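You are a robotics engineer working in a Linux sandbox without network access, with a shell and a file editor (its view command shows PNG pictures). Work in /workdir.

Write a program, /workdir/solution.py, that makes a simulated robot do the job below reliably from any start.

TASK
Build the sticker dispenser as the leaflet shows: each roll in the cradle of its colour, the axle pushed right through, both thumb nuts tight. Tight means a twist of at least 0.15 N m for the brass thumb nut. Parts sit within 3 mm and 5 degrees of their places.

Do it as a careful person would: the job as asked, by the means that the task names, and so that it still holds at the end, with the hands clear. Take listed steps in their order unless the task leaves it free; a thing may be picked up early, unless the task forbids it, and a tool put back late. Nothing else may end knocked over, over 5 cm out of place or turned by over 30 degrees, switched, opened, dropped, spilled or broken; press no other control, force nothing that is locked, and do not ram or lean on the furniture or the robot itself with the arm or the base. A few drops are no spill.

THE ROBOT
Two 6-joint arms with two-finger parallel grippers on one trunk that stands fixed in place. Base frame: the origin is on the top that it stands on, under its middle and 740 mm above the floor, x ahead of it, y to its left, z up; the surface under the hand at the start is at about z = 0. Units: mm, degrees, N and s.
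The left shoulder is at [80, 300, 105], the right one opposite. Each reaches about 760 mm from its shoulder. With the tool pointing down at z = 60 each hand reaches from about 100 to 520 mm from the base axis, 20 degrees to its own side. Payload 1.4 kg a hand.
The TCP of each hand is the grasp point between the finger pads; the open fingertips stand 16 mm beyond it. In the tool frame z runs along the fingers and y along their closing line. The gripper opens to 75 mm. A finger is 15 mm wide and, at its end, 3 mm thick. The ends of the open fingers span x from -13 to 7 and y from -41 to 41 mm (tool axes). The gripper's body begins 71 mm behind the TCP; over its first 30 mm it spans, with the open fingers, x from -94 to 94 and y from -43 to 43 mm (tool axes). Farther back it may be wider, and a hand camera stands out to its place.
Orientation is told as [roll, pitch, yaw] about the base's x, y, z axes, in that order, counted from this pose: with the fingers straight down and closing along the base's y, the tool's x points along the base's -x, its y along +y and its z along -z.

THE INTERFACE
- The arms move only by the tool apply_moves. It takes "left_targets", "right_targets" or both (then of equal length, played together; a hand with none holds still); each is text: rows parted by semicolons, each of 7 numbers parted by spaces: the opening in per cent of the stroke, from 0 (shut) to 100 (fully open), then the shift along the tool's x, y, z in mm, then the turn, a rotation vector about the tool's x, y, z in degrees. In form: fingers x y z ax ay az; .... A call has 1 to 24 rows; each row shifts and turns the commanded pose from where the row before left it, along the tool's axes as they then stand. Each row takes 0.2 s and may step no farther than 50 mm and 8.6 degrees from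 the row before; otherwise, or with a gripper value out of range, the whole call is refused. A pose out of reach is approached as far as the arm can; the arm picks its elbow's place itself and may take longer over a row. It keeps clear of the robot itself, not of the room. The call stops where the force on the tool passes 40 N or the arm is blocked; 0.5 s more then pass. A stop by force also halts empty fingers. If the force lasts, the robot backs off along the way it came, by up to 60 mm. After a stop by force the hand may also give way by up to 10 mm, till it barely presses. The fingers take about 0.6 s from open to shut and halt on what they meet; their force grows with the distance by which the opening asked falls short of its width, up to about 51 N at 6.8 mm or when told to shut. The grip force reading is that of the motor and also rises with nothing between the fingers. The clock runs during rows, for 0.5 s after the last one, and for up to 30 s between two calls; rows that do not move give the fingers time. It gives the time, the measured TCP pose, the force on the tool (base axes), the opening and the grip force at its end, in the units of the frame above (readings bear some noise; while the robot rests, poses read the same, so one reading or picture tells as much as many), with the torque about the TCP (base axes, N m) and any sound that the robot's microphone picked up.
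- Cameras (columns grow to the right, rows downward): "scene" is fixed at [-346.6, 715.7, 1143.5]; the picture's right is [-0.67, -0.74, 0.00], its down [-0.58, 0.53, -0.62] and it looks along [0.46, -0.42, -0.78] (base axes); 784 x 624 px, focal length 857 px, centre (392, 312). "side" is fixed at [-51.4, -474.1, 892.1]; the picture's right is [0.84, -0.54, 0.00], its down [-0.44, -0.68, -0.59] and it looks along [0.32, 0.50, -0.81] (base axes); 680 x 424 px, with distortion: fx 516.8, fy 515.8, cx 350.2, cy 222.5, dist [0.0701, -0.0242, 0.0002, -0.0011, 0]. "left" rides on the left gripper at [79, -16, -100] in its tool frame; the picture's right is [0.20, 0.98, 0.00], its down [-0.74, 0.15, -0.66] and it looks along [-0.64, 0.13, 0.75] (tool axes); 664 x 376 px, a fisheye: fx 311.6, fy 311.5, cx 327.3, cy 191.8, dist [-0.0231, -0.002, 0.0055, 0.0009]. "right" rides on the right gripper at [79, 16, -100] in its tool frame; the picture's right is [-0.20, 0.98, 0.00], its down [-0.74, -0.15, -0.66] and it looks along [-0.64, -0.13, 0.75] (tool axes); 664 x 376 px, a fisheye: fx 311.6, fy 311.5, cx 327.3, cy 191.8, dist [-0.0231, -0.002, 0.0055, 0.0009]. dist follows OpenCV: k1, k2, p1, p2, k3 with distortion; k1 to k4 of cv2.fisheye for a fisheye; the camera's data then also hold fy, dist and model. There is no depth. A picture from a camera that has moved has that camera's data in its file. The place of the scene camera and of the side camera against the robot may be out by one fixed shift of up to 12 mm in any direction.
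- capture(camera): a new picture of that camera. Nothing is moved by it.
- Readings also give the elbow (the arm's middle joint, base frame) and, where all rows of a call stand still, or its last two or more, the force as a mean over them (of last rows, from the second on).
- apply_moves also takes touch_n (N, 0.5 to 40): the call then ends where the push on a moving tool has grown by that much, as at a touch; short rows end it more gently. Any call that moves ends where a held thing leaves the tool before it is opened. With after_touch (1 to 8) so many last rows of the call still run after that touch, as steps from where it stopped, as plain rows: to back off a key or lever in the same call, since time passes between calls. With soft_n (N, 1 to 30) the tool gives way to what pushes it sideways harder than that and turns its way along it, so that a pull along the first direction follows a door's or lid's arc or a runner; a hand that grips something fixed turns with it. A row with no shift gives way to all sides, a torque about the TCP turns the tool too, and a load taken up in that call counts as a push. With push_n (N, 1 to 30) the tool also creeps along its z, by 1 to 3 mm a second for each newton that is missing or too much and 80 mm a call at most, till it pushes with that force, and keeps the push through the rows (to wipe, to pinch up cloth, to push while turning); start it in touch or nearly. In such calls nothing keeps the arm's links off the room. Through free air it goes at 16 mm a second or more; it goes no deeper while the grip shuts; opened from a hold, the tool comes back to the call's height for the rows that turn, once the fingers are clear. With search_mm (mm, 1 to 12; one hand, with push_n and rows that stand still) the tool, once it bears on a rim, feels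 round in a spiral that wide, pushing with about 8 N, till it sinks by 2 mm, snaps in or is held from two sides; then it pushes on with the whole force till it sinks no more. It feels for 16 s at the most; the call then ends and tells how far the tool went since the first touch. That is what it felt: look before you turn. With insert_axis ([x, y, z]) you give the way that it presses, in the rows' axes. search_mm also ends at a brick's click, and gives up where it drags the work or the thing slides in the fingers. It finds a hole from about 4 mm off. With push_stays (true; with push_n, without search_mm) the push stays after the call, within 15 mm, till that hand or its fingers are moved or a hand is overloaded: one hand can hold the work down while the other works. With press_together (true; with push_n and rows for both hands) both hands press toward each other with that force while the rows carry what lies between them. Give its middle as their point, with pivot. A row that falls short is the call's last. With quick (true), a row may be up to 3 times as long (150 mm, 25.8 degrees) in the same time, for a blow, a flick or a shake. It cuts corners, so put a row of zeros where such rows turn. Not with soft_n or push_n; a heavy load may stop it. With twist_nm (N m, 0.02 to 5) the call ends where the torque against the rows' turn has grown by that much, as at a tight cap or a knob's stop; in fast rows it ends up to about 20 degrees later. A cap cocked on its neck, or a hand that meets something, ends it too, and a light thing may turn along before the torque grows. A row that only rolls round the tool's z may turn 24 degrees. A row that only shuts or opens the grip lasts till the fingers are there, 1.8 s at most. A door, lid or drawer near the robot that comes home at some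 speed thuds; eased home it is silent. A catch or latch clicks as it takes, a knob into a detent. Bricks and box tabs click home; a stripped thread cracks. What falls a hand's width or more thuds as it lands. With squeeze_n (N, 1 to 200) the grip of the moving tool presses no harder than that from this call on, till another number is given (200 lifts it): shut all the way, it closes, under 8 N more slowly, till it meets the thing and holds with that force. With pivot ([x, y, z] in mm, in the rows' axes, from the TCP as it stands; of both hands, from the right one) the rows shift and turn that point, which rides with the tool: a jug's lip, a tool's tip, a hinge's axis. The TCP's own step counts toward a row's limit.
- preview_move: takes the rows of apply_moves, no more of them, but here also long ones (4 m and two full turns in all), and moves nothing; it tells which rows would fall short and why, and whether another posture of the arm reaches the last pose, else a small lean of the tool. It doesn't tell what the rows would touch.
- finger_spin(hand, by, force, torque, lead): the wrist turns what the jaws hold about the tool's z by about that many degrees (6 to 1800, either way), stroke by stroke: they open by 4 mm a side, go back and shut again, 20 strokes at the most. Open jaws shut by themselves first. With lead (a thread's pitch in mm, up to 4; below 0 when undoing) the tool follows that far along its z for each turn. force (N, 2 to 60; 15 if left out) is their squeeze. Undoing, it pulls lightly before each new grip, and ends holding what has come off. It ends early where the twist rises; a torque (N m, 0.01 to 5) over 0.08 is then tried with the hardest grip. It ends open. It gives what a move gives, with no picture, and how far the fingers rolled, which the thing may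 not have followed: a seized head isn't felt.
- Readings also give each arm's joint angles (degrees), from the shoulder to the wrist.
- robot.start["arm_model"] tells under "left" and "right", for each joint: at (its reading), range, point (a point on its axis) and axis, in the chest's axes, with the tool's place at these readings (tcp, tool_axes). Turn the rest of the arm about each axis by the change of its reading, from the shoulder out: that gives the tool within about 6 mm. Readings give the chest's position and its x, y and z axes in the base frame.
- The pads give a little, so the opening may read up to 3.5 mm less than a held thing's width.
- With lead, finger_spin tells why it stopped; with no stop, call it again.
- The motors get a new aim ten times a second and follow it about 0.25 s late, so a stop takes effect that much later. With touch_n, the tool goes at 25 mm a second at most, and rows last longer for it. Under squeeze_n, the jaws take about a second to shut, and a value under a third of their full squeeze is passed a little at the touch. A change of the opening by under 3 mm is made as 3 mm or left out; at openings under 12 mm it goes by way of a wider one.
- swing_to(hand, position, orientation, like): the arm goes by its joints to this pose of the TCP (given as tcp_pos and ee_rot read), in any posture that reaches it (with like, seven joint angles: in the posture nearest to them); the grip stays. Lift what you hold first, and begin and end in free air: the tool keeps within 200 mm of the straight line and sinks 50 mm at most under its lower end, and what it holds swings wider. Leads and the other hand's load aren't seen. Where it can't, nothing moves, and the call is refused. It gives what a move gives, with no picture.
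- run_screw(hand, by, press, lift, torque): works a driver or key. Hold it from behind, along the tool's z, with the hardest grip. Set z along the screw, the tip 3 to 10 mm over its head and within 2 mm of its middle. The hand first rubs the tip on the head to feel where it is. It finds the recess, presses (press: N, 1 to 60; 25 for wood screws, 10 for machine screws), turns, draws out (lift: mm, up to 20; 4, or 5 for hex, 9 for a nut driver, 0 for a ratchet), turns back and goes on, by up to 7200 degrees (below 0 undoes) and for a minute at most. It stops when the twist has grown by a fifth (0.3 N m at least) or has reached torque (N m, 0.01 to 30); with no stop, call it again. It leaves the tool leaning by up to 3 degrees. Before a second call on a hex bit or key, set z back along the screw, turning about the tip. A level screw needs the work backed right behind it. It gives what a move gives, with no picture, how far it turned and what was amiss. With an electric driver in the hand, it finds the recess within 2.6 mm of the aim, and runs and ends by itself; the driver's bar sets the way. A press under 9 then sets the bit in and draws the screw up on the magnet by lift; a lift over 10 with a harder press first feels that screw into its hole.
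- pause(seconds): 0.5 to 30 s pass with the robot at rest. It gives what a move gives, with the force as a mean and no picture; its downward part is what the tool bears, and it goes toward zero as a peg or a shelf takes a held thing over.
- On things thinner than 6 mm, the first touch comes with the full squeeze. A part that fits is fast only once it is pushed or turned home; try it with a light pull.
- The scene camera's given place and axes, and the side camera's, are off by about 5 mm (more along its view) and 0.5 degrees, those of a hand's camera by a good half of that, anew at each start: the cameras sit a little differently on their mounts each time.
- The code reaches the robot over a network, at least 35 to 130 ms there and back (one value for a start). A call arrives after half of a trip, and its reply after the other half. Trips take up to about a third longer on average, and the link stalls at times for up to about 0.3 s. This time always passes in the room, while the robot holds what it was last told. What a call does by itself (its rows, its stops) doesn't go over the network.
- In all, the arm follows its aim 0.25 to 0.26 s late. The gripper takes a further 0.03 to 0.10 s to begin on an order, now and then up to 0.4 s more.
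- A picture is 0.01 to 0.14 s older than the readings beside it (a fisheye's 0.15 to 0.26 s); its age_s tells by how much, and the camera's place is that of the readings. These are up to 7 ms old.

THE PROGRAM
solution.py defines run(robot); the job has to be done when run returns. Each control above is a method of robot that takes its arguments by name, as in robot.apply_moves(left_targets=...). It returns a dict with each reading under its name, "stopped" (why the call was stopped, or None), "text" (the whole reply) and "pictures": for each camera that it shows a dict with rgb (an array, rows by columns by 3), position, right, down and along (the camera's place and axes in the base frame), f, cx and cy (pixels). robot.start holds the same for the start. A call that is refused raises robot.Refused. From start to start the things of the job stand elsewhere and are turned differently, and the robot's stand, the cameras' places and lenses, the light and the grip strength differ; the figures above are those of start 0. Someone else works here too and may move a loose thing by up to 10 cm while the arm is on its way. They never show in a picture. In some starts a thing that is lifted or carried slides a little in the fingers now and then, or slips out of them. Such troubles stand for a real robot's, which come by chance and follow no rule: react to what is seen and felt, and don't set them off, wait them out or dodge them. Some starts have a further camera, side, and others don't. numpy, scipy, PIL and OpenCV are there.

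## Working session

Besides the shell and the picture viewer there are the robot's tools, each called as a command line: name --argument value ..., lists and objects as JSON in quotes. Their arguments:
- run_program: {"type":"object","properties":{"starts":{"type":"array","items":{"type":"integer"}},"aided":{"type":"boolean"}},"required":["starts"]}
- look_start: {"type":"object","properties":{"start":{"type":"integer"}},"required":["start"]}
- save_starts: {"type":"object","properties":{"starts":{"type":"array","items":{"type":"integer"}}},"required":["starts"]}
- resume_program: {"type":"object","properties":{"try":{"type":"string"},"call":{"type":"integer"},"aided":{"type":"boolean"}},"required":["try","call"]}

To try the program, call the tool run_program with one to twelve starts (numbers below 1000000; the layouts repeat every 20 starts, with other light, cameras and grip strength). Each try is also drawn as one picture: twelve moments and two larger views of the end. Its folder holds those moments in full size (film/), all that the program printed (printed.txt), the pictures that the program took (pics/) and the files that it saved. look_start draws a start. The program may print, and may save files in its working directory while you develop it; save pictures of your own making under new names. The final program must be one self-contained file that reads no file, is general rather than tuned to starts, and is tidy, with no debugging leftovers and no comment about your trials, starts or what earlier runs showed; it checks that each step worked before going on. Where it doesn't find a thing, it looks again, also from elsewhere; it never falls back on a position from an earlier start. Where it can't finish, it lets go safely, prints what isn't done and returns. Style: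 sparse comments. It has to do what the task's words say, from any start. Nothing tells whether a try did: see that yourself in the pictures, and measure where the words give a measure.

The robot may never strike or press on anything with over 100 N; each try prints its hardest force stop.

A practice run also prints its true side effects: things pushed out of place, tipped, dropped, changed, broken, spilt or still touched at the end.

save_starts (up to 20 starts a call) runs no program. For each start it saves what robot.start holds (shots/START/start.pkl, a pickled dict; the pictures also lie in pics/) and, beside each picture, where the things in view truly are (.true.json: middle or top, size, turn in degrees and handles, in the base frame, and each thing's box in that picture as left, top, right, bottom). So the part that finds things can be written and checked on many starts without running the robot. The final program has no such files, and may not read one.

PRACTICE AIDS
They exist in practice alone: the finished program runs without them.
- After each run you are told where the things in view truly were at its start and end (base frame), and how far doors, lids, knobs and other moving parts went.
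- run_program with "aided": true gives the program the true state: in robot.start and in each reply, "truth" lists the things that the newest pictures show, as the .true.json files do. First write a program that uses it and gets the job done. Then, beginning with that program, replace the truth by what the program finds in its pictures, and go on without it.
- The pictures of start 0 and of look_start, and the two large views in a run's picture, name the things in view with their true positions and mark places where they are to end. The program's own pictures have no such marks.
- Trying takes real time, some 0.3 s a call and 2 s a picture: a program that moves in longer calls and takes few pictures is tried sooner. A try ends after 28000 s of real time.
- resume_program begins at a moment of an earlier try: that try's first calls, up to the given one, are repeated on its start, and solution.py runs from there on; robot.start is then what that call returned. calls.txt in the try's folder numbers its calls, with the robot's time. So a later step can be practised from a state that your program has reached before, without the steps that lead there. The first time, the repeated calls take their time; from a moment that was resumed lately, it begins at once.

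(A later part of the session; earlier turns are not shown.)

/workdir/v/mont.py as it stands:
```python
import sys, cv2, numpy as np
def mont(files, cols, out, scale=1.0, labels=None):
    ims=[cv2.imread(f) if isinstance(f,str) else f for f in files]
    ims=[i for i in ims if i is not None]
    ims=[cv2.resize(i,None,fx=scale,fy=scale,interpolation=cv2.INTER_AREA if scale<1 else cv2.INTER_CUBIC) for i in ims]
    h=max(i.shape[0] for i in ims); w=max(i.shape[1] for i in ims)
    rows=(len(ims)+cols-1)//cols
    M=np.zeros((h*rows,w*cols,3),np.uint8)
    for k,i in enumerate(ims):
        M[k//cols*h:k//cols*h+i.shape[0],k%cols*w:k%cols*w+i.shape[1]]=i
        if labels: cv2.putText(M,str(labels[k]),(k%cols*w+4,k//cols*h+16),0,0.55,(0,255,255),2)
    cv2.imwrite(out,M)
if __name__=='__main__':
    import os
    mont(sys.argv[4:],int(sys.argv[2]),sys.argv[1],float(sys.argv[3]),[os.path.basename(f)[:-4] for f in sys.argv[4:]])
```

View /workdir/v/m.png

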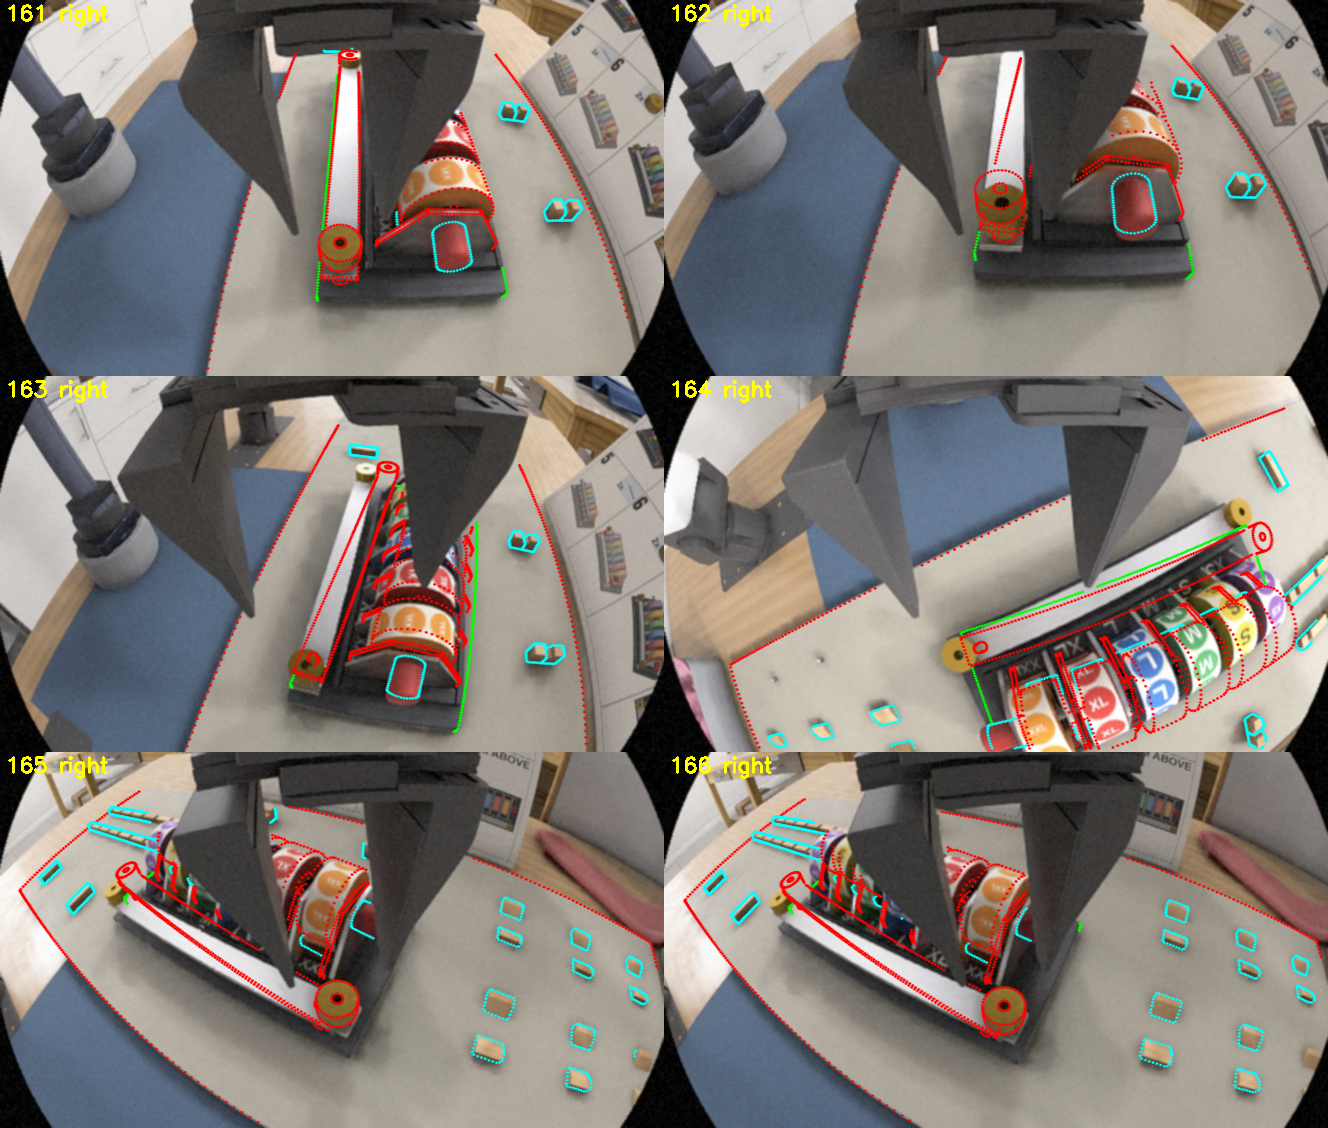

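```bash
cd /workdir && cat src/b_vision.py src/d_models.py
```

```text
# ---------------------------------------------------------------- seeing

DARK, VIVID, PLAIN, LIGHT = range(4)
TINTS = {'purple': (277, 16, 0.28), 'yellow': (47, 6, 0.55), 'green': (126, 18, 0.3), 'blue': (219, 10, 0.45),
         'red': (2, 7, 0.55), 'orange': (25, 5.5, 0.62), 'brass': (41, 6, 0.66)}


class Shape:
    """Convex solids and hole rims in one frame, with sample points along their edges."""

    def __init__(self):
        self.solids = []
        self.faces = []
        self.corners = np.zeros((0, 3))
        self.rows = []
        self.painted = np.zeros((0, 6))

    def solid(self, corners, look=None, spacing=2.5, creases=False, hides=True):
        hull = ConvexHull(corners)
        normals = hull.equations[:, :3]
        if hides:
            planes = hull.equations[np.unique(hull.equations.round(4), axis=0, return_index=True)[1]]
            middle = (corners.min(0) + corners.max(0)) / 2
            self.solids.append((planes, middle, norm(corners - middle).max()))
            self.faces.append(corners[hull.simplices])
        for face, others in enumerate(hull.neighbors if look is not None else ()):
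            for k, other in enumerate(others):
                bend = normals[face] @ normals[other]
                if other > face and bend < 0.9995:
                    i, j = np.delete(hull.simplices[face], k)
                    self._edge(corners, i, j, normals[face], normals[other], look, spacing, creases and bend < 0.8)
        self.corners = np.vstack([self.corners, corners])
        return self

    def rim(self, corners, facing, look):
        for i in range(len(corners)):
            inward = 0.02 * unit(corners.mean(0) - corners[i])
            self._edge(corners, i, (i + 1) % len(corners), facing + inward, inward - facing, look, 99, None)
        self.corners = np.vstack([self.corners, corners])
        return self

    def paint(self, points, normals):
        self.painted = np.vstack([self.painted, np.hstack([points, unit(normals + 0 * points)])])
        return self

    def _edge(self, corners, i, j, n1, n2, look, spacing, crease):
        count = max(1, round(norm(corners[i] - corners[j]) / spacing))
        first = len(self.corners)
        for t in (np.arange(count) + 0.5) / count:
            self.rows.append((first + i, first + j, t, look, 2 if crease is None else crease, *n1, *n2))

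    def done(self):
        rows = np.array(self.rows, float).reshape(-1, 11)
        a, b = self.corners[rows[:, 0].astype(int)], self.corners[rows[:, 1].astype(int)]
        self.points, self.tangents = a + rows[:, 2:3] * (b - a), unit(b - a)
        self.look, self.mode = rows[:, 3].astype(int), rows[:, 4].astype(int)
        self.n1, self.n2 = rows[:, 5:8], rows[:, 8:]
        return self

    def beside(self, other, T):
        """The edges of this shape together with those of another at T."""
        both = Shape()
        both.points = np.vstack([self.points, act(T, other.points)])
        both.tangents, both.n1, both.n2 = (np.vstack([getattr(self, k), getattr(other, k) @ T[:3, :3].T]) for k in ('tangents', 'n1', 'n2'))
        both.look, both.mode = np.r_[self.look, other.look], np.r_[self.mode, other.mode]
        return both

    def skin(self, *spacings):
        """Points spread over the solids' surfaces."""
        found = []
        for faces, spacing in zip(self.faces, itertools.cycle(spacings)):
            points = [faces.reshape(-1, 3)]
            for a, b, c in faces:
                n = int(max(norm(a - b), norm(b - c), norm(c - a)) / spacing * 1.5) + 1
                u, v = np.nonzero(np.add.outer(np.arange(n + 1), np.arange(n + 1)) <= n)
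                points.append(a + np.outer(u / n, b - a) + np.outer(v / n, c - a))
            points = np.vstack(points)
            found.append(points[np.unique(np.floor(points / spacing), axis=0, return_index=True)[1]])
        return np.vstack(found)

    def hides(self, eye, points, margin=0.0):
        """Which points cannot be seen from the eye, with every solid grown by the margin."""
        rays = points - eye
        lengths = norm(rays)
        hidden = np.zeros(len(points), bool)
        for planes, middle, radius in self.solids if len(points) else ():
            along = np.clip(rays @ (middle - eye) / lengths ** 2, 0, 1)
            near = np.flatnonzero(~hidden & (norm(eye + along[:, None] * rays - middle) < radius + 2 * abs(margin)))
            if len(near):
                slope = rays[near] @ planes[:, :3].T + 1e-9
                t = -(planes[:, :3] @ eye + planes[:, 3] - margin) / slope
                enter = np.where(slope < 0, t, 0).max(1)
                hidden[near] = enter < np.minimum(np.where(slope > 0, t, 1).min(1), 1)
        return hidden


class View:
    """A picture with its lens, its camera's pose T and the solids that stand in its way."""

    def __init__(self, picture):
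        self.lens = {k: v for k, v in picture.items() if k != 'rgb'}
        axes = np.array([picture['right'], picture['down'], picture['along']], float).T
        self.T = pose(picture['position'], Rotation.from_matrix(axes).as_matrix())
        self.rgb = cv2.GaussianBlur(picture['rgb'].astype(np.float32), (0, 0), 0.7)
        self.focal = np.array([picture['f'], picture.get('fy', picture['f'])])
        self.middle = np.array([picture['cx'], picture['cy']]) - 0.5
        self.fisheye = picture.get('model') == 'fisheye'
        self.blockers = []
        self.balance = np.ones(3)
        self.tints, self.gradients, self.open = {}, {}, {}

    def slopes(self, blur):
        """The gradients of brightness and of vividness."""
        if blur not in self.gradients:
            soft = cv2.GaussianBlur(self.rgb, (0, 0), blur)
            soft = np.dstack([soft.mean(2), np.ptp(soft, axis=2)])
            self.gradients[blur] = np.dstack([*np.gradient(soft, axis=(1, 0))]).astype(np.float32) * 2.5 * blur
        return self.gradients[blur]

    def tint(self, colour):
        """How much each pixel looks like the colour, from 0 to 1."""
        if colour not in self.tints:
            hue, sat, value = cv2.split(cv2.cvtColor((self.rgb * self.balance).astype(np.float32), cv2.COLOR_RGB2HSV))
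            middle, spread, least = TINTS[colour]
            off = abs((hue - middle + 180) % 360 - 180)
            self.tints[colour] = (np.clip(2 - off / spread, 0, 1) * np.clip((sat - least) / 0.12, 0, 1)
                                  * np.clip((value - 15) / 15, 0, 1)).astype(np.float32)
        return self.tints[colour]

    def _bent(self, theta):
        return theta * np.polyval([*self.lens['dist'][::-1], 1], theta ** 2)

    def pixels(self, points):
        p = act(inv(self.T), points)
        if self.fisheye:
            r = np.hypot(p[..., :1], p[..., 1:2]) + 1e-9
            xy = p[..., :2] / r * self._bent(np.minimum(np.arctan2(r, p[..., 2:]), 1.5))
        else:
            xy = np.clip(p[..., :2] / np.maximum(p[..., 2:], 1), -1.2, 1.2)
            if 'dist' in self.lens:
                r2 = (xy ** 2).sum(-1, keepdims=True)
                xy = xy * (1 + self.lens['dist'][0] * r2 + self.lens['dist'][1] * r2 ** 2)
        return xy * self.focal + self.middle

    def rays(self, pixels):
        xy = (np.asarray(pixels, float) - self.middle) / self.focal
        r = norm(xy)[..., None] + 1e-9
        theta = r if self.fisheye else np.arctan(r)
        for _ in range(4 if self.fisheye else 0):
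            theta = theta + r - self._bent(theta)
        return np.concatenate([xy / r * np.sin(theta), np.cos(theta)], -1) @ self.T[:3, :3].T

    def on_level(self, pixels, z):
        rays = self.rays(pixels)
        return self.T[:3, 3] + rays * (z - self.T[2, 3]) / np.minimum(rays[..., 2:], -1e-3)

    def inside(self, pixels, border=3):
        ok = ((pixels >= border) & (pixels <= np.array(self.rgb.shape[1::-1]) - 1 - border)).all(-1)
        return ok & (norm(pixels - self.middle) < 325 - border) if self.fisheye else ok

    def shows(self, points, skip=None):
        ok = self.inside(self.pixels(points))
        for shape, T, margin in self.blockers:
            if shape is not skip:
                back = inv(T)
                ok[ok] = ~shape.hides(act(back, self.T[:3, 3]), act(back, points[ok]), margin)
        return ok

    def colours(self, pixels, image=None):
        flat = pixels.reshape(-1, 2).astype(np.float32)
        padded = np.vstack([flat, np.zeros((-len(flat) % 512 or 512, 2), np.float32)]).reshape(-1, 512, 2)
        image = self.rgb if image is None else image
        found = cv2.remap(image, padded, None, cv2.INTER_LINEAR, borderMode=cv2.BORDER_REPLICATE)
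        return found.reshape(padded.size // 2, -1)[:len(flat)].reshape(pixels.shape[:-1] + image.shape[2:])

    def outline(self, shape, T):
        """Indices of the shape's edge points that should show, and their kind of contrast."""
        eye = act(inv(T), self.T[:3, 3])
        sight = unit(eye - shape.points)
        f1, f2 = (sight * shape.n1).sum(1), (sight * shape.n2).sum(1)
        contour = np.where(shape.mode == 2, f1 > 0.2, f1 * f2 < 0)
        index = np.flatnonzero(contour | ((shape.mode == 1) & (f1 > 0.1) & (f2 > 0.1)))
        index = index[self.shows(act(T, shape.points[index]), shape)]
        index = index[~shape.hides(eye, shape.points[index] + 0.3 * sight[index], -0.15)]
        return index, np.where(contour[index], shape.look[index], PLAIN)

    def extent(self, shape, T):
        """About how many pixels long the shape's edges are in the picture."""
        pixels = self.pixels(act(T, shape.points[self.outline(shape, T)[0]]))
        return 4 * len(np.unique(pixels // 4, axis=0))

    def edge_frames(self, shape, T, index):
        """Pixels of edge points and the picture's directions that point outward there."""
        points, tangents = act(T, shape.points[index]), shape.tangents[index] @ T[:3, :3].T
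        across = unit(np.cross(tangents, points - self.T[:3, 3]))
        across *= np.sign((across * ((shape.n1 + shape.n2)[index] @ T[:3, :3].T)).sum(1) + 1e-9)[:, None]
        uv = self.pixels(points)
        normals = unit(self.pixels(points + 0.2 * tangents) - uv) @ [[0, 1], [-1, 0]]
        return uv, normals * np.sign(((self.pixels(points + 0.2 * across) - uv) * normals).sum(1) + 1e-12)[:, None]

    def contrast(self, uv, normals, look, reach):
        """How much like the expected edge the picture is, at whole pixels across each edge point."""
        across = np.arange(-reach - 1, reach + 2)[None, :, None, None] * normals[:, None, None]
        along = np.array([-1.5, 0, 1.5])[None, None, :, None] * (normals @ [[0, 1], [-1, 0]])[:, None, None]
        rgb = self.colours(uv[:, None, None] + across + along).mean(2)
        rise = rgb[:, 2:] - rgb[:, :-2]
        vivid = np.ptp(rgb, axis=2)
        kinds = [rise.mean(2), vivid[:, :-2] - vivid[:, 2:], norm(rise) / 1.7, -rise.mean(2)]
        return np.maximum(np.choose(look[:, None], kinds), 0)

    def matches(self, shape, T, index, look, reach):
        """For each edge point the picture's nearest fitting edge: pixel, direction and weight."""
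        uv, normals = self.edge_frames(shape, T, index)
        c = self.contrast(uv, normals, look, reach + 1)
        before, here, after = c[:, :-2], c[:, 1:-1], c[:, 2:]
        offsets = np.arange(-reach, reach + 1)
        merit = np.sqrt(here) * ((here >= before) & (here > after)) * np.exp(-(offsets / reach) ** 2)
        k = merit.argmax(1)
        before, here, after, merit = (a[np.arange(len(k)), k] for a in (before, here, after, merit))
        offset = offsets[k] + (after - before) / (2 * np.maximum(2 * here - before - after, 1e-3))
        weight = (merit > 0) * np.clip((here - 3) / 15, 0, 1)
        return uv + np.clip(offset, -reach - 1, reach + 1)[:, None] * normals, normals, weight


class Fit:
    """A pose with its covariance, the count of edge points that the pictures bear out, and their lead over chance."""

    def __init__(self, T, count, shown, spread):
        self.T, self.count, self.shown, self.spread = T, count, shown, spread
        self.share, self.lead = count / max(shown, 1), count - 0.45 * shown


def align(views, shape, T, sigma, frame=None, reaches=(6, 4, 2, 2), start=None):
    """The pose near T at which the shape's edges lie on those of the views.

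    sigma holds the expected errors (mm, degrees) along and about the axes of the frame.
    """
    frame = T if frame is None else frame
    local = inv(frame) @ T
    sigma = np.asarray(sigma, float)
    prior = np.linalg.inv(sigma) if sigma.ndim == 2 else np.diag(sigma ** -2)
    x = np.zeros(6) if start is None else gap(np.eye(4), inv(frame) @ start @ inv(local))
    for reach in reaches:
        now = frame @ nudge(x) @ local
        found = []
        for view in views:
            index, look = view.outline(shape, now)
            found.append((view, shape.points[index], *view.matches(shape, now, index, look, reach)))

        def misses(x):
            now = frame @ nudge(x) @ local
            return np.concatenate([((v.pixels(act(now, p)) - uv) * n).sum(1) for v, p, uv, n, _ in found])

        weight = np.concatenate([f[4] for f in found])
        miss = misses(x)
        J = np.array([(misses(x + 0.01 * e) - miss) / 0.01 for e in np.eye(6)]).T
        for scale in (0.6, 0.4, 0.3, 0.3):
            w = weight / (1 + (miss / (scale * reach)) ** 2) ** 2 / 2
            H = J.T @ (J * w[:, None]) + prior
            step = -np.linalg.solve(H, J.T @ (w * miss) + prior @ x)
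            x, miss = x + step, miss + J @ step
    return Fit(frame @ nudge(x) @ local, (weight * (abs(miss) < 1)).sum(), len(miss), np.linalg.inv(H))


def placed(poses, points):
    return points @ poses[:, :3, :3].transpose(0, 2, 1) + poses[:, None, :3, 3]


def search(views, shape, poses, blur=1.5, most=250):
    """Rates poses that lie near the first one by the edges that the views show under them."""
    total, count = np.zeros(len(poses)), 0
    for view in views:
        index, look = view.outline(shape, poses[0])
        keep = np.linspace(0, len(index) - 1, min(most, len(index))).astype(int)
        index, look = index[keep], look[keep]
        normals = view.edge_frames(shape, poses[0], index)[1]
        uv = view.pixels(placed(poses, shape.points[index]))
        g = view.colours(uv, view.slopes(blur))
        light, vivid = (g[..., :2] * normals[:, :1] + g[..., 2:] * normals[:, 1:]).transpose(2, 0, 1)
        c = np.maximum(np.choose(look[None], [light, -vivid, np.hypot(light, vivid) / 2, -light]), 0)
        total += (c / (c + 20) * view.inside(uv)).sum(1)
        count += len(index)
    return total / (count + 15)


def coloured(views, shape, poses, colour):
    """Rates poses that lie near the first one by how much of the painted surface shows the colour."""
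    total, count = np.zeros(len(poses)), 0
    points, normals = shape.painted[:, :3], shape.painted[:, 3:]
    for view in views:
        facing = (unit(act(inv(poses[0]), view.T[:3, 3]) - points) * normals).sum(1)
        keep = np.flatnonzero(facing > 0.2)
        keep = keep[view.shows(act(poses[0], points[keep]), shape)]
        total += view.colours(view.pixels(placed(poses, points[keep])), view.tint(colour)) @ facing[keep]
        count += facing[keep].sum()
    return total / (count + 2)


def around(T, frame, spans, steps):
    """T and a grid of poses about it, along and about the axes of the frame."""
    axes = [np.arange(-(s // d), s // d + 1) * d if s else [0] for s, d in zip(spans, steps)]
    grid = np.array([(0,) * 6, *itertools.product(*axes)], float)
    return frame @ poses_of(grid[:, :3], turn(grid[:, 3:])) @ inv(frame) @ T


# ---------------------------------------------------------------- shapes
# Places are in the kit's frame: origin under the middle of the cradles, y along the axle, z up from the table.

BOARD_TOP, SLOT_FLOOR, WEDGE_TOP, AXLE_LEVEL, SHOULDER_TOP, STUD_TOP = 12.0, 22.0, 37.0, 57.5, 37.8, 51.8
BOARD_X, BOARD_Y, BASE_X, BASE_Y = (-139.5, 178.5), (-439.5, 439.5), (-75.6, 49.5), (-129.6, 129.6)
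SLOTS = 33.0 * np.arange(-3, 4)
CRADLES = dict(zip(('orange', 'red', 'blue', 'green', 'yellow', 'purple'), 33.0 * (np.arange(6) - 2.5)))
STUDS = np.array([(-62.0, -114.0), (-62.0, 114.0)])
RACK = [np.array([60.0, 176.0 + 39 * k, 36.0]) for k in range(7)]
AXLE_REST, BAR_REST = (130.0, 0.0, 27.5), (-80.0, 295.0, 26.6)
PEGS = [(-100.0, -260.0), (-100.0, -340.0)]
CHOCKS = list(itertools.product((-15.0, 95.0), (-215.0, -300.0, -385.0)))
KNUCKLE = -10.4


def on_base(place, within=0.0):
    return BASE_X[0] - within < place[0] < BASE_X[1] + within and abs(place[1]) < BASE_Y[1] + within


def mirrored(outline, middle=0.0):
    return [[(middle + s * x, z) for x, z in outline] for s in (1, -1)]


def build_base():
    """The base's lower edges are left out, since its shadow blurs them."""
    base = Shape().solid(box(BASE_X, BASE_Y, (BOARD_TOP, 21.6)), DARK, 2).solid(box((-46, 46), (-113, 113), (19, 29.6)))
    base.rows = [row for row in base.rows if base.corners[list(row[:2]), 2].max() > BOARD_TOP]
    for y in CRADLES.values():
        for outline in mirrored([(9.8, 29.85), (25.9, 30.1), (25.9, 36.9), (19.4, 36.8)]):
            base.solid(prism(outline, (y - 11, y + 11)), VIVID, 2)
    for x, y in STUDS:
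        base.solid(lathe((x, y, 0), Z, [(21.6, 7), (SHOULDER_TOP, 7)], 24), PLAIN, 1.5, True)
        base.solid(lathe((x, y, 0), Z, [(SHOULDER_TOP - 1, 3), (49.6, 3), (STUD_TOP, 2)], 16), PLAIN, 1)
    return base.done()


def build_board():
    board = Shape().solid(box(BOARD_X, BOARD_Y, (BOARD_TOP - 0.3, BOARD_TOP)), PLAIN, 6, hides=False)
    for x, y in CHOCKS:
        for outline in mirrored([(10, 12), (25.5, 12), (25.5, 19.3), (19.4, 18.5)], x):
            board.solid(prism(outline, (y - 10.8, y + 10.8)), VIVID, 3)
    for x in (35, 85):
        board.solid(box((x - 4.8, x + 4.8), (162, 424), (BOARD_TOP, 22)), VIVID, 3)
    for y in (-60, 80):
        for outline in mirrored([(0, 12), (16, 12), (16, 29.2), (5.3, 29.2), (0, 22)], 130):
            board.solid(prism(outline, (y - 4.85, y + 4.85)), VIVID, 2)
    for y in (220, 370):
        board.solid(box((-99.6, -60.4), (y - 4.5, y + 4.5), (BOARD_TOP, 24.2)), VIVID, 2)
    return board.done()


def build_surroundings():
    """The table and the board, both a little low so that fingers may skim them; pegs, leaflet, tray, wall and shelves."""
    room = Shape().solid(box((-900, 900), (-1200, 1200), (-50, -3))).solid(box(BOARD_X, BOARD_Y, (-3, BOARD_TOP - 3)))
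    for x, y in PEGS:
        room.solid(lathe((x, y, 0), Z, [(BOARD_TOP - 3, 2.3), (20, 2.3)], 8))
    room.solid(prism([(183, 0), (235, 290), (330, 290), (330, 0)], (-225, 225)))
    room.solid(box((-900, 900), (-790, -690), (0, 1200))).solid(box((400, 900), (-690, 700), (0, 1200)))
    return room.solid(box((-185, 200), (-680, -463), (0, 62))).done()


def build_plate():
    outline = sum(mirrored([(38, -24), (40, -20.6), (40, -8.3), (16, 24)]), [])
    plate = Shape().solid(prism(outline, (-1.5, 1.5)), PLAIN, 2, True)
    for s in (1, -1):
        plate.rim(ring((0, 1.5 * s, 11.5), Y, 4.9, 16), s * Y, PLAIN)
        for x, z, facing in ((16, 24, (0.45, 0, 0.9)), (40, -8.3, (0.95, 0, 0.3))):
            plate.rim(np.linspace((s * x, -0.7, z), (s * x, 0.7, z), 6), np.multiply(facing, (s, 1, 1)), PLAIN)
    return plate.done()


def build_roll():
    roll = Shape().solid(lathe((0, 0, 0), Y, [(-11, 27.85), (11, 27.85)], 48), PLAIN, 3, True)
    for s in (1, -1):
        roll.rim(ring((0, 11 * s, 0), Y, 12.7, 20), s * Y, PLAIN)
        roll.paint(lathe((0, 11 * s, 0), Y, [(0, 17), (0, 24)], 16), s * Y)
    return roll.paint(ring((0, 0, 0), Y, 27.85), ring((0, 0, 0), Y, 1)).done()


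def build_axle():
    axle = Shape().solid(lathe((0, 0, 0), Y, [(-103, 3.85), (116.5, 3.85), (123, 1.6)], 16), PLAIN, 2)
    axle.solid(lathe((0, 0, 0), Y, [(-122.3, 9.8), (-101.6, 9.8)], 32), VIVID, 1.5)
    for y in (-118, -112, -106):
        axle.paint(ring((0, y, 0), Y, 9.8, 20), ring((0, 0, 0), Y, 1, 20))
    return axle.done()


def build_bar():
    bar = Shape().solid(box((-10, 10), (-126, 126), (-2.3, 2.3)), PLAIN, 2.5, True)
    for y, s in itertools.product((-114, 114), (1, -1)):
        bar.rim(ring((0, y, 2.3 * s), Z, 3.55, 20), s * Z, PLAIN)
    return bar.done()


def build_nut():
    nut = Shape().solid(lathe((0, 0, 0), Z, [(-6, 11), (6, 11)], 40), PLAIN, 1.5, True)
    for s in (1, -1):
        nut.rim(ring((0, 0, 6 * s), Z, 3, 12), s * Z, PLAIN)
        nut.paint(lathe((0, 0, 6 * s), Z, [(0, 6), (0, 9)], 12), s * Z)
    return nut.paint(ring((0, 0, 0), Z, 11, 24), ring((0, 0, 0), Z, 1, 24)).done()


def build_finger(way, near):
    """A finger whose pad lies in y = 0; the one on the camera's side has a thicker root."""
    tip = [(6.2, 0, 15.3), (-4.6, 0, 15.3), (6.2, 2.9, 15.3), (-4.6, 2, 15.3), (-18.5, 0.3, 1.4)]
    middle = [(6, 0.6, KNUCKLE), (-27.5, 0.6, KNUCKLE), (6, 7.5, KNUCKLE), (-27.5, 5, KNUCKLE)]
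    root = [(8.9, 3.8, -56), (-69, 3.8, -56), (8.9, 26.2, -62) if near else (8.9, 21.6, -53.4), (-69, 15, -56)]
    finger = Shape().solid(np.array(tip + middle) * [1, way, 1], DARK, 1).solid(np.array(middle + root) * [1, way, 1], DARK, 1.5)
    return finger.solid(box((-60, 10), (2 * way, 24 * way), (-75, -60 if near else -55))).done()


BASE, BOARD, ROOM = build_base(), build_board(), build_surroundings()
PALM = Shape().solid(box((-94, 10), (-46, 46), (-101, -68))).solid(lathe((-44, 0, 0), Z, [(-190, 36), (-101, 36)], 10)).done()
CAMERA_BODY = Shape().solid(prism([(0, -101), (0, -125), (80, -135), (104, -108), (88, -86), (55, -90)], (-40, 40))).done()
PLATE, ROLL, AXLE, BAR, NUT = build_plate(), build_roll(), build_axle(), build_bar(), build_nut()
```

```bash
cd /workdir && cat dev/lib.py dev/t_slip.py; ls dev; n=$(grep -n "PLAN thumb nut 2" runs/022_start60/printed.txt | head -1 | cut -d: -f1); tail -n +$n runs/022_start60/printed.txt | cut -c1-190 | head -60
```

```text
import sys,os,glob,pickle,json,time
sys.path.insert(0,'/workdir/v')
from mont import mont
for f in sorted(glob.glob('/workdir/src/[a-y]_*.py')):
    exec(compile(open(f).read(),f,'exec'))
np.set_printoptions(precision=2,suppress=True,linewidth=170)
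KIT=BASE.beside(BOARD,np.eye(4))
def rpy(r,p,y): return Rotation.from_euler('xyz',[r,p,y],degrees=True).as_matrix()@np.diag([-1.,1,-1])
def overlay(view,items,s=2,crop=None,gamma=.7,rot=True):
    im=(255*(np.clip(view.rgb,0,255)/255)**gamma).astype('u1')[...,::-1]
    x0,y0,x1,y1=crop or (0,0,im.shape[1],im.shape[0])
    x0=max(0,int(x0));y0=max(0,int(y0));x1=int(x1);y1=int(y1)
    im=cv2.resize(np.ascontiguousarray(im[y0:y1,x0:x1]),None,fx=s,fy=s,interpolation=cv2.INTER_CUBIC)
    cols=[(0,255,0),(255,255,0),(0,0,255),(255,0,255)]
    for shape,T in items:
        idx,look=view.outline(shape,T)
        for (u,v),l in zip(view.pixels(act(T,shape.points[idx])),look):
            cv2.circle(im,(int(((u-x0+.5)*s-.5)*16),int(((v-y0+.5)*s-.5)*16)),12 if s<3 else 20,cols[l],-1,cv2.LINE_AA,4)
    return cv2.rotate(im,cv2.ROTATE_180) if rot and view.fisheye else im
def planeview(view,O,U,V,ur,vr,s,gamma=.6,step=10):
    us=np.arange(ur[0],ur[1],np.sign(ur[1]-ur[0])/s);vs=np.arange(vr[0],vr[1],np.sign(vr[1]-vr[0])/s)
    Pp=np.array(O,float)+us[None,:,None]*U+vs[:,None,None]*V
    uv=view.pixels(Pp).astype('f4')
    im=cv2.remap(view.rgb,uv,None,cv2.INTER_CUBIC)
    im=np.ascontiguousarray((255*(np.clip(im,0,255)/255)**gamma).astype('u1')[...,::-1])
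    for u in range(-1000,1000,step):
        if min(ur)<u<max(ur):
            c=int(abs(u-ur[0])*s); cv2.putText(im,str(u),(c-10,12),0,.35,(0,255,255))
            for v in range(-1000,1000,step):
                if min(vr)<v<max(vr): cv2.circle(im,(c,int(abs(v-vr[0])*s)),1,(0,255,255),-1)
    for v in range(-1000,1000,step):
        if min(vr)<v<max(vr): cv2.putText(im,str(v),(0,int(abs(v-vr[0])*s)+4),0,.35,(0,255,255))
    return im
def tcp(r,h): return pose(r[h+'_tcp_pos'],rpy(*r[h+'_ee_rot']))
def start(s): return pickle.load(open(f'/workdir/shots/{s}/start.pkl','rb'))
SHAPES=dict(Plate=PLATE,Roll=ROLL,Axle=AXLE,Bar=BAR,Nut=NUT)
def load(run):
    f=f'/workdir/runs/{run}/log.pkl'
    return {r['n']:r for r in pickle.load(open(f,'rb'))}
class _R: pass
def fakejob(s=1):
    r=_R(); r.start=start(s); r.Refused=RuntimeError
    return Job(r)
_J={}
def view_of(r,parts=True):
    if not _J: _J['j']=fakejob()
    j=_J['j']; arm=j.arms[r['side']=='right']
    v=View({**r['lens'],'rgb':cv2.imdecode(r['rgb'],1)})
    v.T=r['T']; v.tool=r['tool']; v.balance=r['balance']; v.located=True; v.n=r['n']
    v.board=r.get("board",np.eye(4)); v.blockers=[(BASE,np.eye(4),-0.2),(BOARD,v.board,-0.2),(ROOM,v.board,0.)]+[(s,T,1.2) for s,T in arm.solids(v.tool,r['width'])]
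    v.blockers+=[(s,T,3.) for s,T in j.other(arm).solids(*r['partner'])]
    v.items={n:(copy.copy(SHAPES[k]),T) for n,k,T in r['items']}
    if parts: v.blockers+=[(s,T,0.7) for s,T in v.items.values()]
    return v
def show(r,s=2,crop=None,kit=True,marks=True):
    v=view_of(r)
    items=[(BASE.beside(BOARD,v.board),np.eye(4))] if kit else []
    fits={n:(v.items[n][0] if n in v.items else SHAPES[k],T) for n,k,T in r['fits']}
    items+=list({**v.items,**fits}.values())
    im=overlay(v,items if marks else [],s,crop)
    cv2.putText(im,f"{r['n']} {r['side']}",(5,20),0,.7,(0,255,255),2)
    return im

def truth(s):
    out={}
    for f in glob.glob(f'/workdir/shots/{s}/**/*.true.json',recursive=True):
        d=json.load(open(f))
        for t in (d if isinstance(d,list) else d.get('things',d)):
            out[(t['name'],tuple(np.round(t['centre'])))]=t
    return list(out.values())
def kit_of(s):
    a=[t for t in truth(s) if 'axle' in t['name']][0]['centre']
    return np.array([round(a[0]-130),round(a[1]),0.])
exec(open('/workdir/dev/lib.py').read())
for run in sys.argv[1:]:
    L=load(run); j=fakejob(); out=[]; t=time.time(); used=0
    for n,r in L.items():
        if n<4: continue
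        v=view_of(r); v.blockers[1]=(BOARD,j.board,-0.2)
        free=align([v],BASE.beside(BOARD,j.board),np.eye(4),(5,5,5,2,2,2),v.tool,(6,6,5,5,4,3,2,2))
        c=j.base_slip(v,free)
        if c is not None:
            j.board=nudge(c)@j.board; out.append(f'{n}:{gap(np.eye(4),j.board)[[0,1,5]].round(1)} {free.share:.2f}')
    print(run,len(L),f'{(time.time()-t)/len(L):.2f}s/pic',*out,flush=True)
an_servo.py
ba.py
ba_fing.py
ba_kit.py
ba_kit2.py
ba_kit3.py
base0.py
calls.py
cols.py
dry.py
e1.py
e2.py
ed.py
exp_sag.py
exp_servo.py
exp_servo2.py
fing.pkl
fitlag.py
fk1.pkl
fkerr.py
fkerr2.py
fric.py
fric2.py
kin0.py
kit1.pkl
kit2.pkl
kit3.pkl
lib.py
reach.py
replay.py
resume.py
rolls.py
show.py
t1.py
t10.py
t11.py
t12.py
t2.py
t3.py
t4.py
t5.py
t6.py
t7.py
t8.py
t9.py
t_arms.py
t_cal.py
t_cal2.py
t_foot.py
t_held.py
t_held2.py
t_held3.py
t_slip.py
t_slip2.py
t_slip3.py
z_dev_plain.py
PLAN thumb nut 2 right cost 10.4 via [ -55.  -345.    23.2] w 22 z [-0.63  0.03 -0.78] [ 0.    0.34 -0.94] 0.9s
  [1033] travel left [ 20. -20.  95.  80.   0.   0.] err [-0.6 -2.  -0.4  0.3  0.1 -0.1]
  [1037] travel right [  5.  15. 124.  82.   6.  -4.] err [-1.1 -1.4  1.2 -0.2  0.2  0.1]
[1037] pic 137 right kit 0.87/93 [-0.02 -0.07 -0.6   0.02 -0.02 -0.17] 
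  refit thumb nut 2 ok 0.37 n27 [-152.3 -351.6   10.9] off 257.1 mm 86.3 deg
    line err [ 4.7  0.2 11.  -0.6  0.4  0.2] F [8.2, -0.9, 13.0]
    line err [ 4.7 -0.1  9.6 -0.5 -0.2  0.1] F [6.8, 0.6, 12.6]
    REPLY stopped in row 1 (right hand): the held thing left the tool; the commanded pose is now the measured one ['stopped in row 1 (right hand): the held thing left the tool; the commanded
Trying again: the right arm halted: stopped in row 1 (right hand): the held thing left the tool; the commanded pose is now the measured one.
    opening 14.0 -> 14.0 0.0
    line err [ 0.9  0.2 -1.1  0.1 -0.2 -0.1] F [-2.4, 0.7, -0.4]
    preview left 1 left hand would fall short: row 1 (row 1: the arm would meet the other arm; short by 51.0 mm and 3.0 degrees; no clear posture reaches the last pose from here)
    preview left 1 left hand would fall short: row 1 (row 1: the arm would meet the other arm; short by 51.0 mm and 4.0 degrees; no clear posture reaches the last pose from here; 
PLAN thumb nut 2 right cost 10.2 via [ -55.  -255.    24.2] w 22 z [ 0.08 -0.5  -0.86] [ 0.25 -0.51 -0.82] 1.2s
  [1055] travel right [ 53. -12. 136.  80. -20. -56.] err [-0.9  0.4  0.3  0.3  0.  -0.1]
[1055] pic 138 right kit 0.85/192 [-0.44  0.16 -0.66  0.24  0.04 -0.28] 
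  refit thumb nut 2 FAILED 0.12 n17
Trying again: the thumb nut 2 is not where it was.
    opening 30 -> 29.9 0.1
    REPLY None ['right hand out of reach, approached as far as the arm can: row 7 (row 7: joint 4 at its end (1 is at the shoulder); short by 6.0 mm and 0.0 degrees)']
[1064] pic 139 right kit 0.86/250 [ 0.1   0.46 -0.48  0.13  0.02 -0.03] 
[1069] pic 140 right kit 0.80/212 [-0.15  0.57  0.26  0.08 -0.08  0.13] 
  study thumb nut 2 True [-164.8  -357.89   11.37]
    preview left 1 left hand would fall short: row 1 (row 1: the arm would meet the other arm; short by 229.0 mm and 22.0 degrees; no clear posture reaches the last pose from here
    preview left 1 left hand would fall short: row 1 (row 1: the arm would meet the other arm; short by 222.0 mm and 18.0 degrees; no clear posture reaches the last pose from here
    preview left 1 left hand would fall short: row 1 (row 1: the arm would meet the other arm; short by 163.0 mm and 14.0 degrees; no clear posture reaches the last pose from here
    preview left 1 left hand would fall short: row 1 (row 1: the arm would meet the other arm; short by 220.0 mm and 18.0 degrees; no clear posture reaches the last pose from here
    preview left 1 left hand would fall short: row 1 (row 1: the arm would meet the other arm; short by 161.0 mm and 14.0 degrees; no clear posture reaches the last pose from here
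    preview right 1 right hand would fall short: row 1 (row 1: the arm would meet the robot's body; short by 37.0 mm and 10.0 degrees; no clear posture reaches the last pose from h
    preview right 1 right hand would fall short: row 1 (row 1: the arm would meet the robot's body; short by 47.0 mm and 14.0 degrees; no clear posture reaches the last pose from h
    preview right 1 right hand would fall short: row 1 (row 1: the arm would meet the robot's body; short by 68.0 mm and 19.0 degrees; no clear posture reaches the last pose from h
    preview right 1 right hand would fall short: row 1 (row 1: the arm would meet the robot's body; short by 27.0 mm and 11.0 degrees; no clear posture reaches the last pose from h
Trying again: no hand can bring the thumb nut 2 to its place.
    opening 75.5 -> 74.8 0.1
    REPLY None ['right hand out of reach, approached as far as the arm can: row 7 (row 7: joint 4 at its end (1 is at the shoulder); short by 8.0 mm and 0.0 degrees)']
    preview left 1 left hand would fall short: row 1 (row 1: the arm would meet the other arm; short by 218.0 mm and 21.0 degrees; no clear posture reaches the last pose from here
    preview left 1 left hand would fall short: row 1 (row 1: the arm would meet the other arm; short by 209.0 mm and 17.0 degrees; no clear posture reaches the last pose from here
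    preview left 1 left hand would fall short: row 1 (row 1: the arm would meet the other arm; short by 165.0 mm and 14.0 degrees; no clear posture reaches the last pose from here
    preview left 1 left hand would fall short: row 1 (row 1: the arm would meet the other arm; short by 208.0 mm and 17.0 degrees; no clear posture reaches the last pose from here
    preview left 1 left hand would fall short: row 1 (row 1: the arm would meet the other arm; short by 163.0 mm and 14.0 degrees; no clear posture reaches the last pose from here
    preview right 1 right hand would fall short: row 1 (row 1: the arm would meet the robot's body; short by 38.0 mm and 9.0 degrees; no clear posture reaches the last pose from he
    preview right 1 right hand would fall short: row 1 (row 1: the arm would meet the robot's body; short by 50.0 mm and 13.0 degrees; no clear posture reaches the last pose from h
    preview right 1 right hand would fall short: row 1 (row 1: the arm would meet the robot's body; short by 75.0 mm and 18.0 degrees; no clear posture reaches the last pose from h
    preview right 1 right hand would fall short: row 1 (row 1: the arm would meet the robot's body; short by 30.0 mm and 10.0 degrees; no clear posture reaches the last pose from h
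Trying again: no hand can bring the thumb nut 2 to its place.
    preview left 1 left hand would fall short: row 1 (row 1: the arm would meet the other arm; short by 218.0 mm and 21.0 degrees; no clear posture reaches the last pose from here
    preview left 1 left hand would fall short: row 1 (row 1: the arm would meet the other arm; short by 209.0 mm and 17.0 degrees; no clear posture reaches the last pose from here
    preview left 1 left hand would fall short: row 1 (row 1: the arm would meet the other arm; short by 165.0 mm and 14.0 degrees; no clear posture reaches the last pose from here
    preview left 1 left hand would fall short: row 1 (row 1: the arm would meet the other arm; short by 208.0 mm and 17.0 degrees; no clear posture reaches the last pose from here
    preview left 1 left hand would fall short: row 1 (row 1: the arm would meet the other arm; short by 163.0 mm and 14.0 degrees; no clear posture reaches the last pose from here
    preview right 1 right hand would fall short: row 1 (row 1: the arm would meet the robot's body; short by 38.0 mm and 9.0 degrees; no clear posture reaches the last pose from he
    preview right 1 right hand would fall short: row 1 (row 1: the arm would meet the robot's body; short by 50.0 mm and 13.0 degrees; no clear posture reaches the last pose from h
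    preview right 1 right hand would fall short: row 1 (row 1: the arm would meet the robot's body; short by 75.0 mm and 18.0 degrees; no clear posture reaches the last pose from h
    preview right 1 right hand would fall short: row 1 (row 1: the arm would meet the robot's body; short by 30.0 mm and 10.0 degrees; no clear posture reaches the last pose from h
Trying again: no hand can bring the thumb nut 2 to its place.
    preview left 1 left hand would fall short: row 1 (row 1: the arm would meet the other arm; short by 218.0 mm and 21.0 degrees; no clear posture reaches the last pose from here
    preview left 1 left hand would fall short: row 1 (row 1: the arm would meet the other arm; short by 209.0 mm and 17.0 degrees; no clear posture reaches the last pose from here
    preview left 1 left hand would fall short: row 1 (row 1: the arm would meet the other arm; short by 165.0 mm and 14.0 degrees; no clear posture reaches the last pose from here
    preview left 1 left hand would fall short: row 1 (row 1: the arm would meet the other arm; short by 208.0 mm and 17.0 degrees; no clear posture reaches the last pose from here
    preview left 1 left hand would fall short: row 1 (row 1: the arm would meet the other arm; short by 163.0 mm and 14.0 degrees; no clear posture reaches the last pose from here
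```

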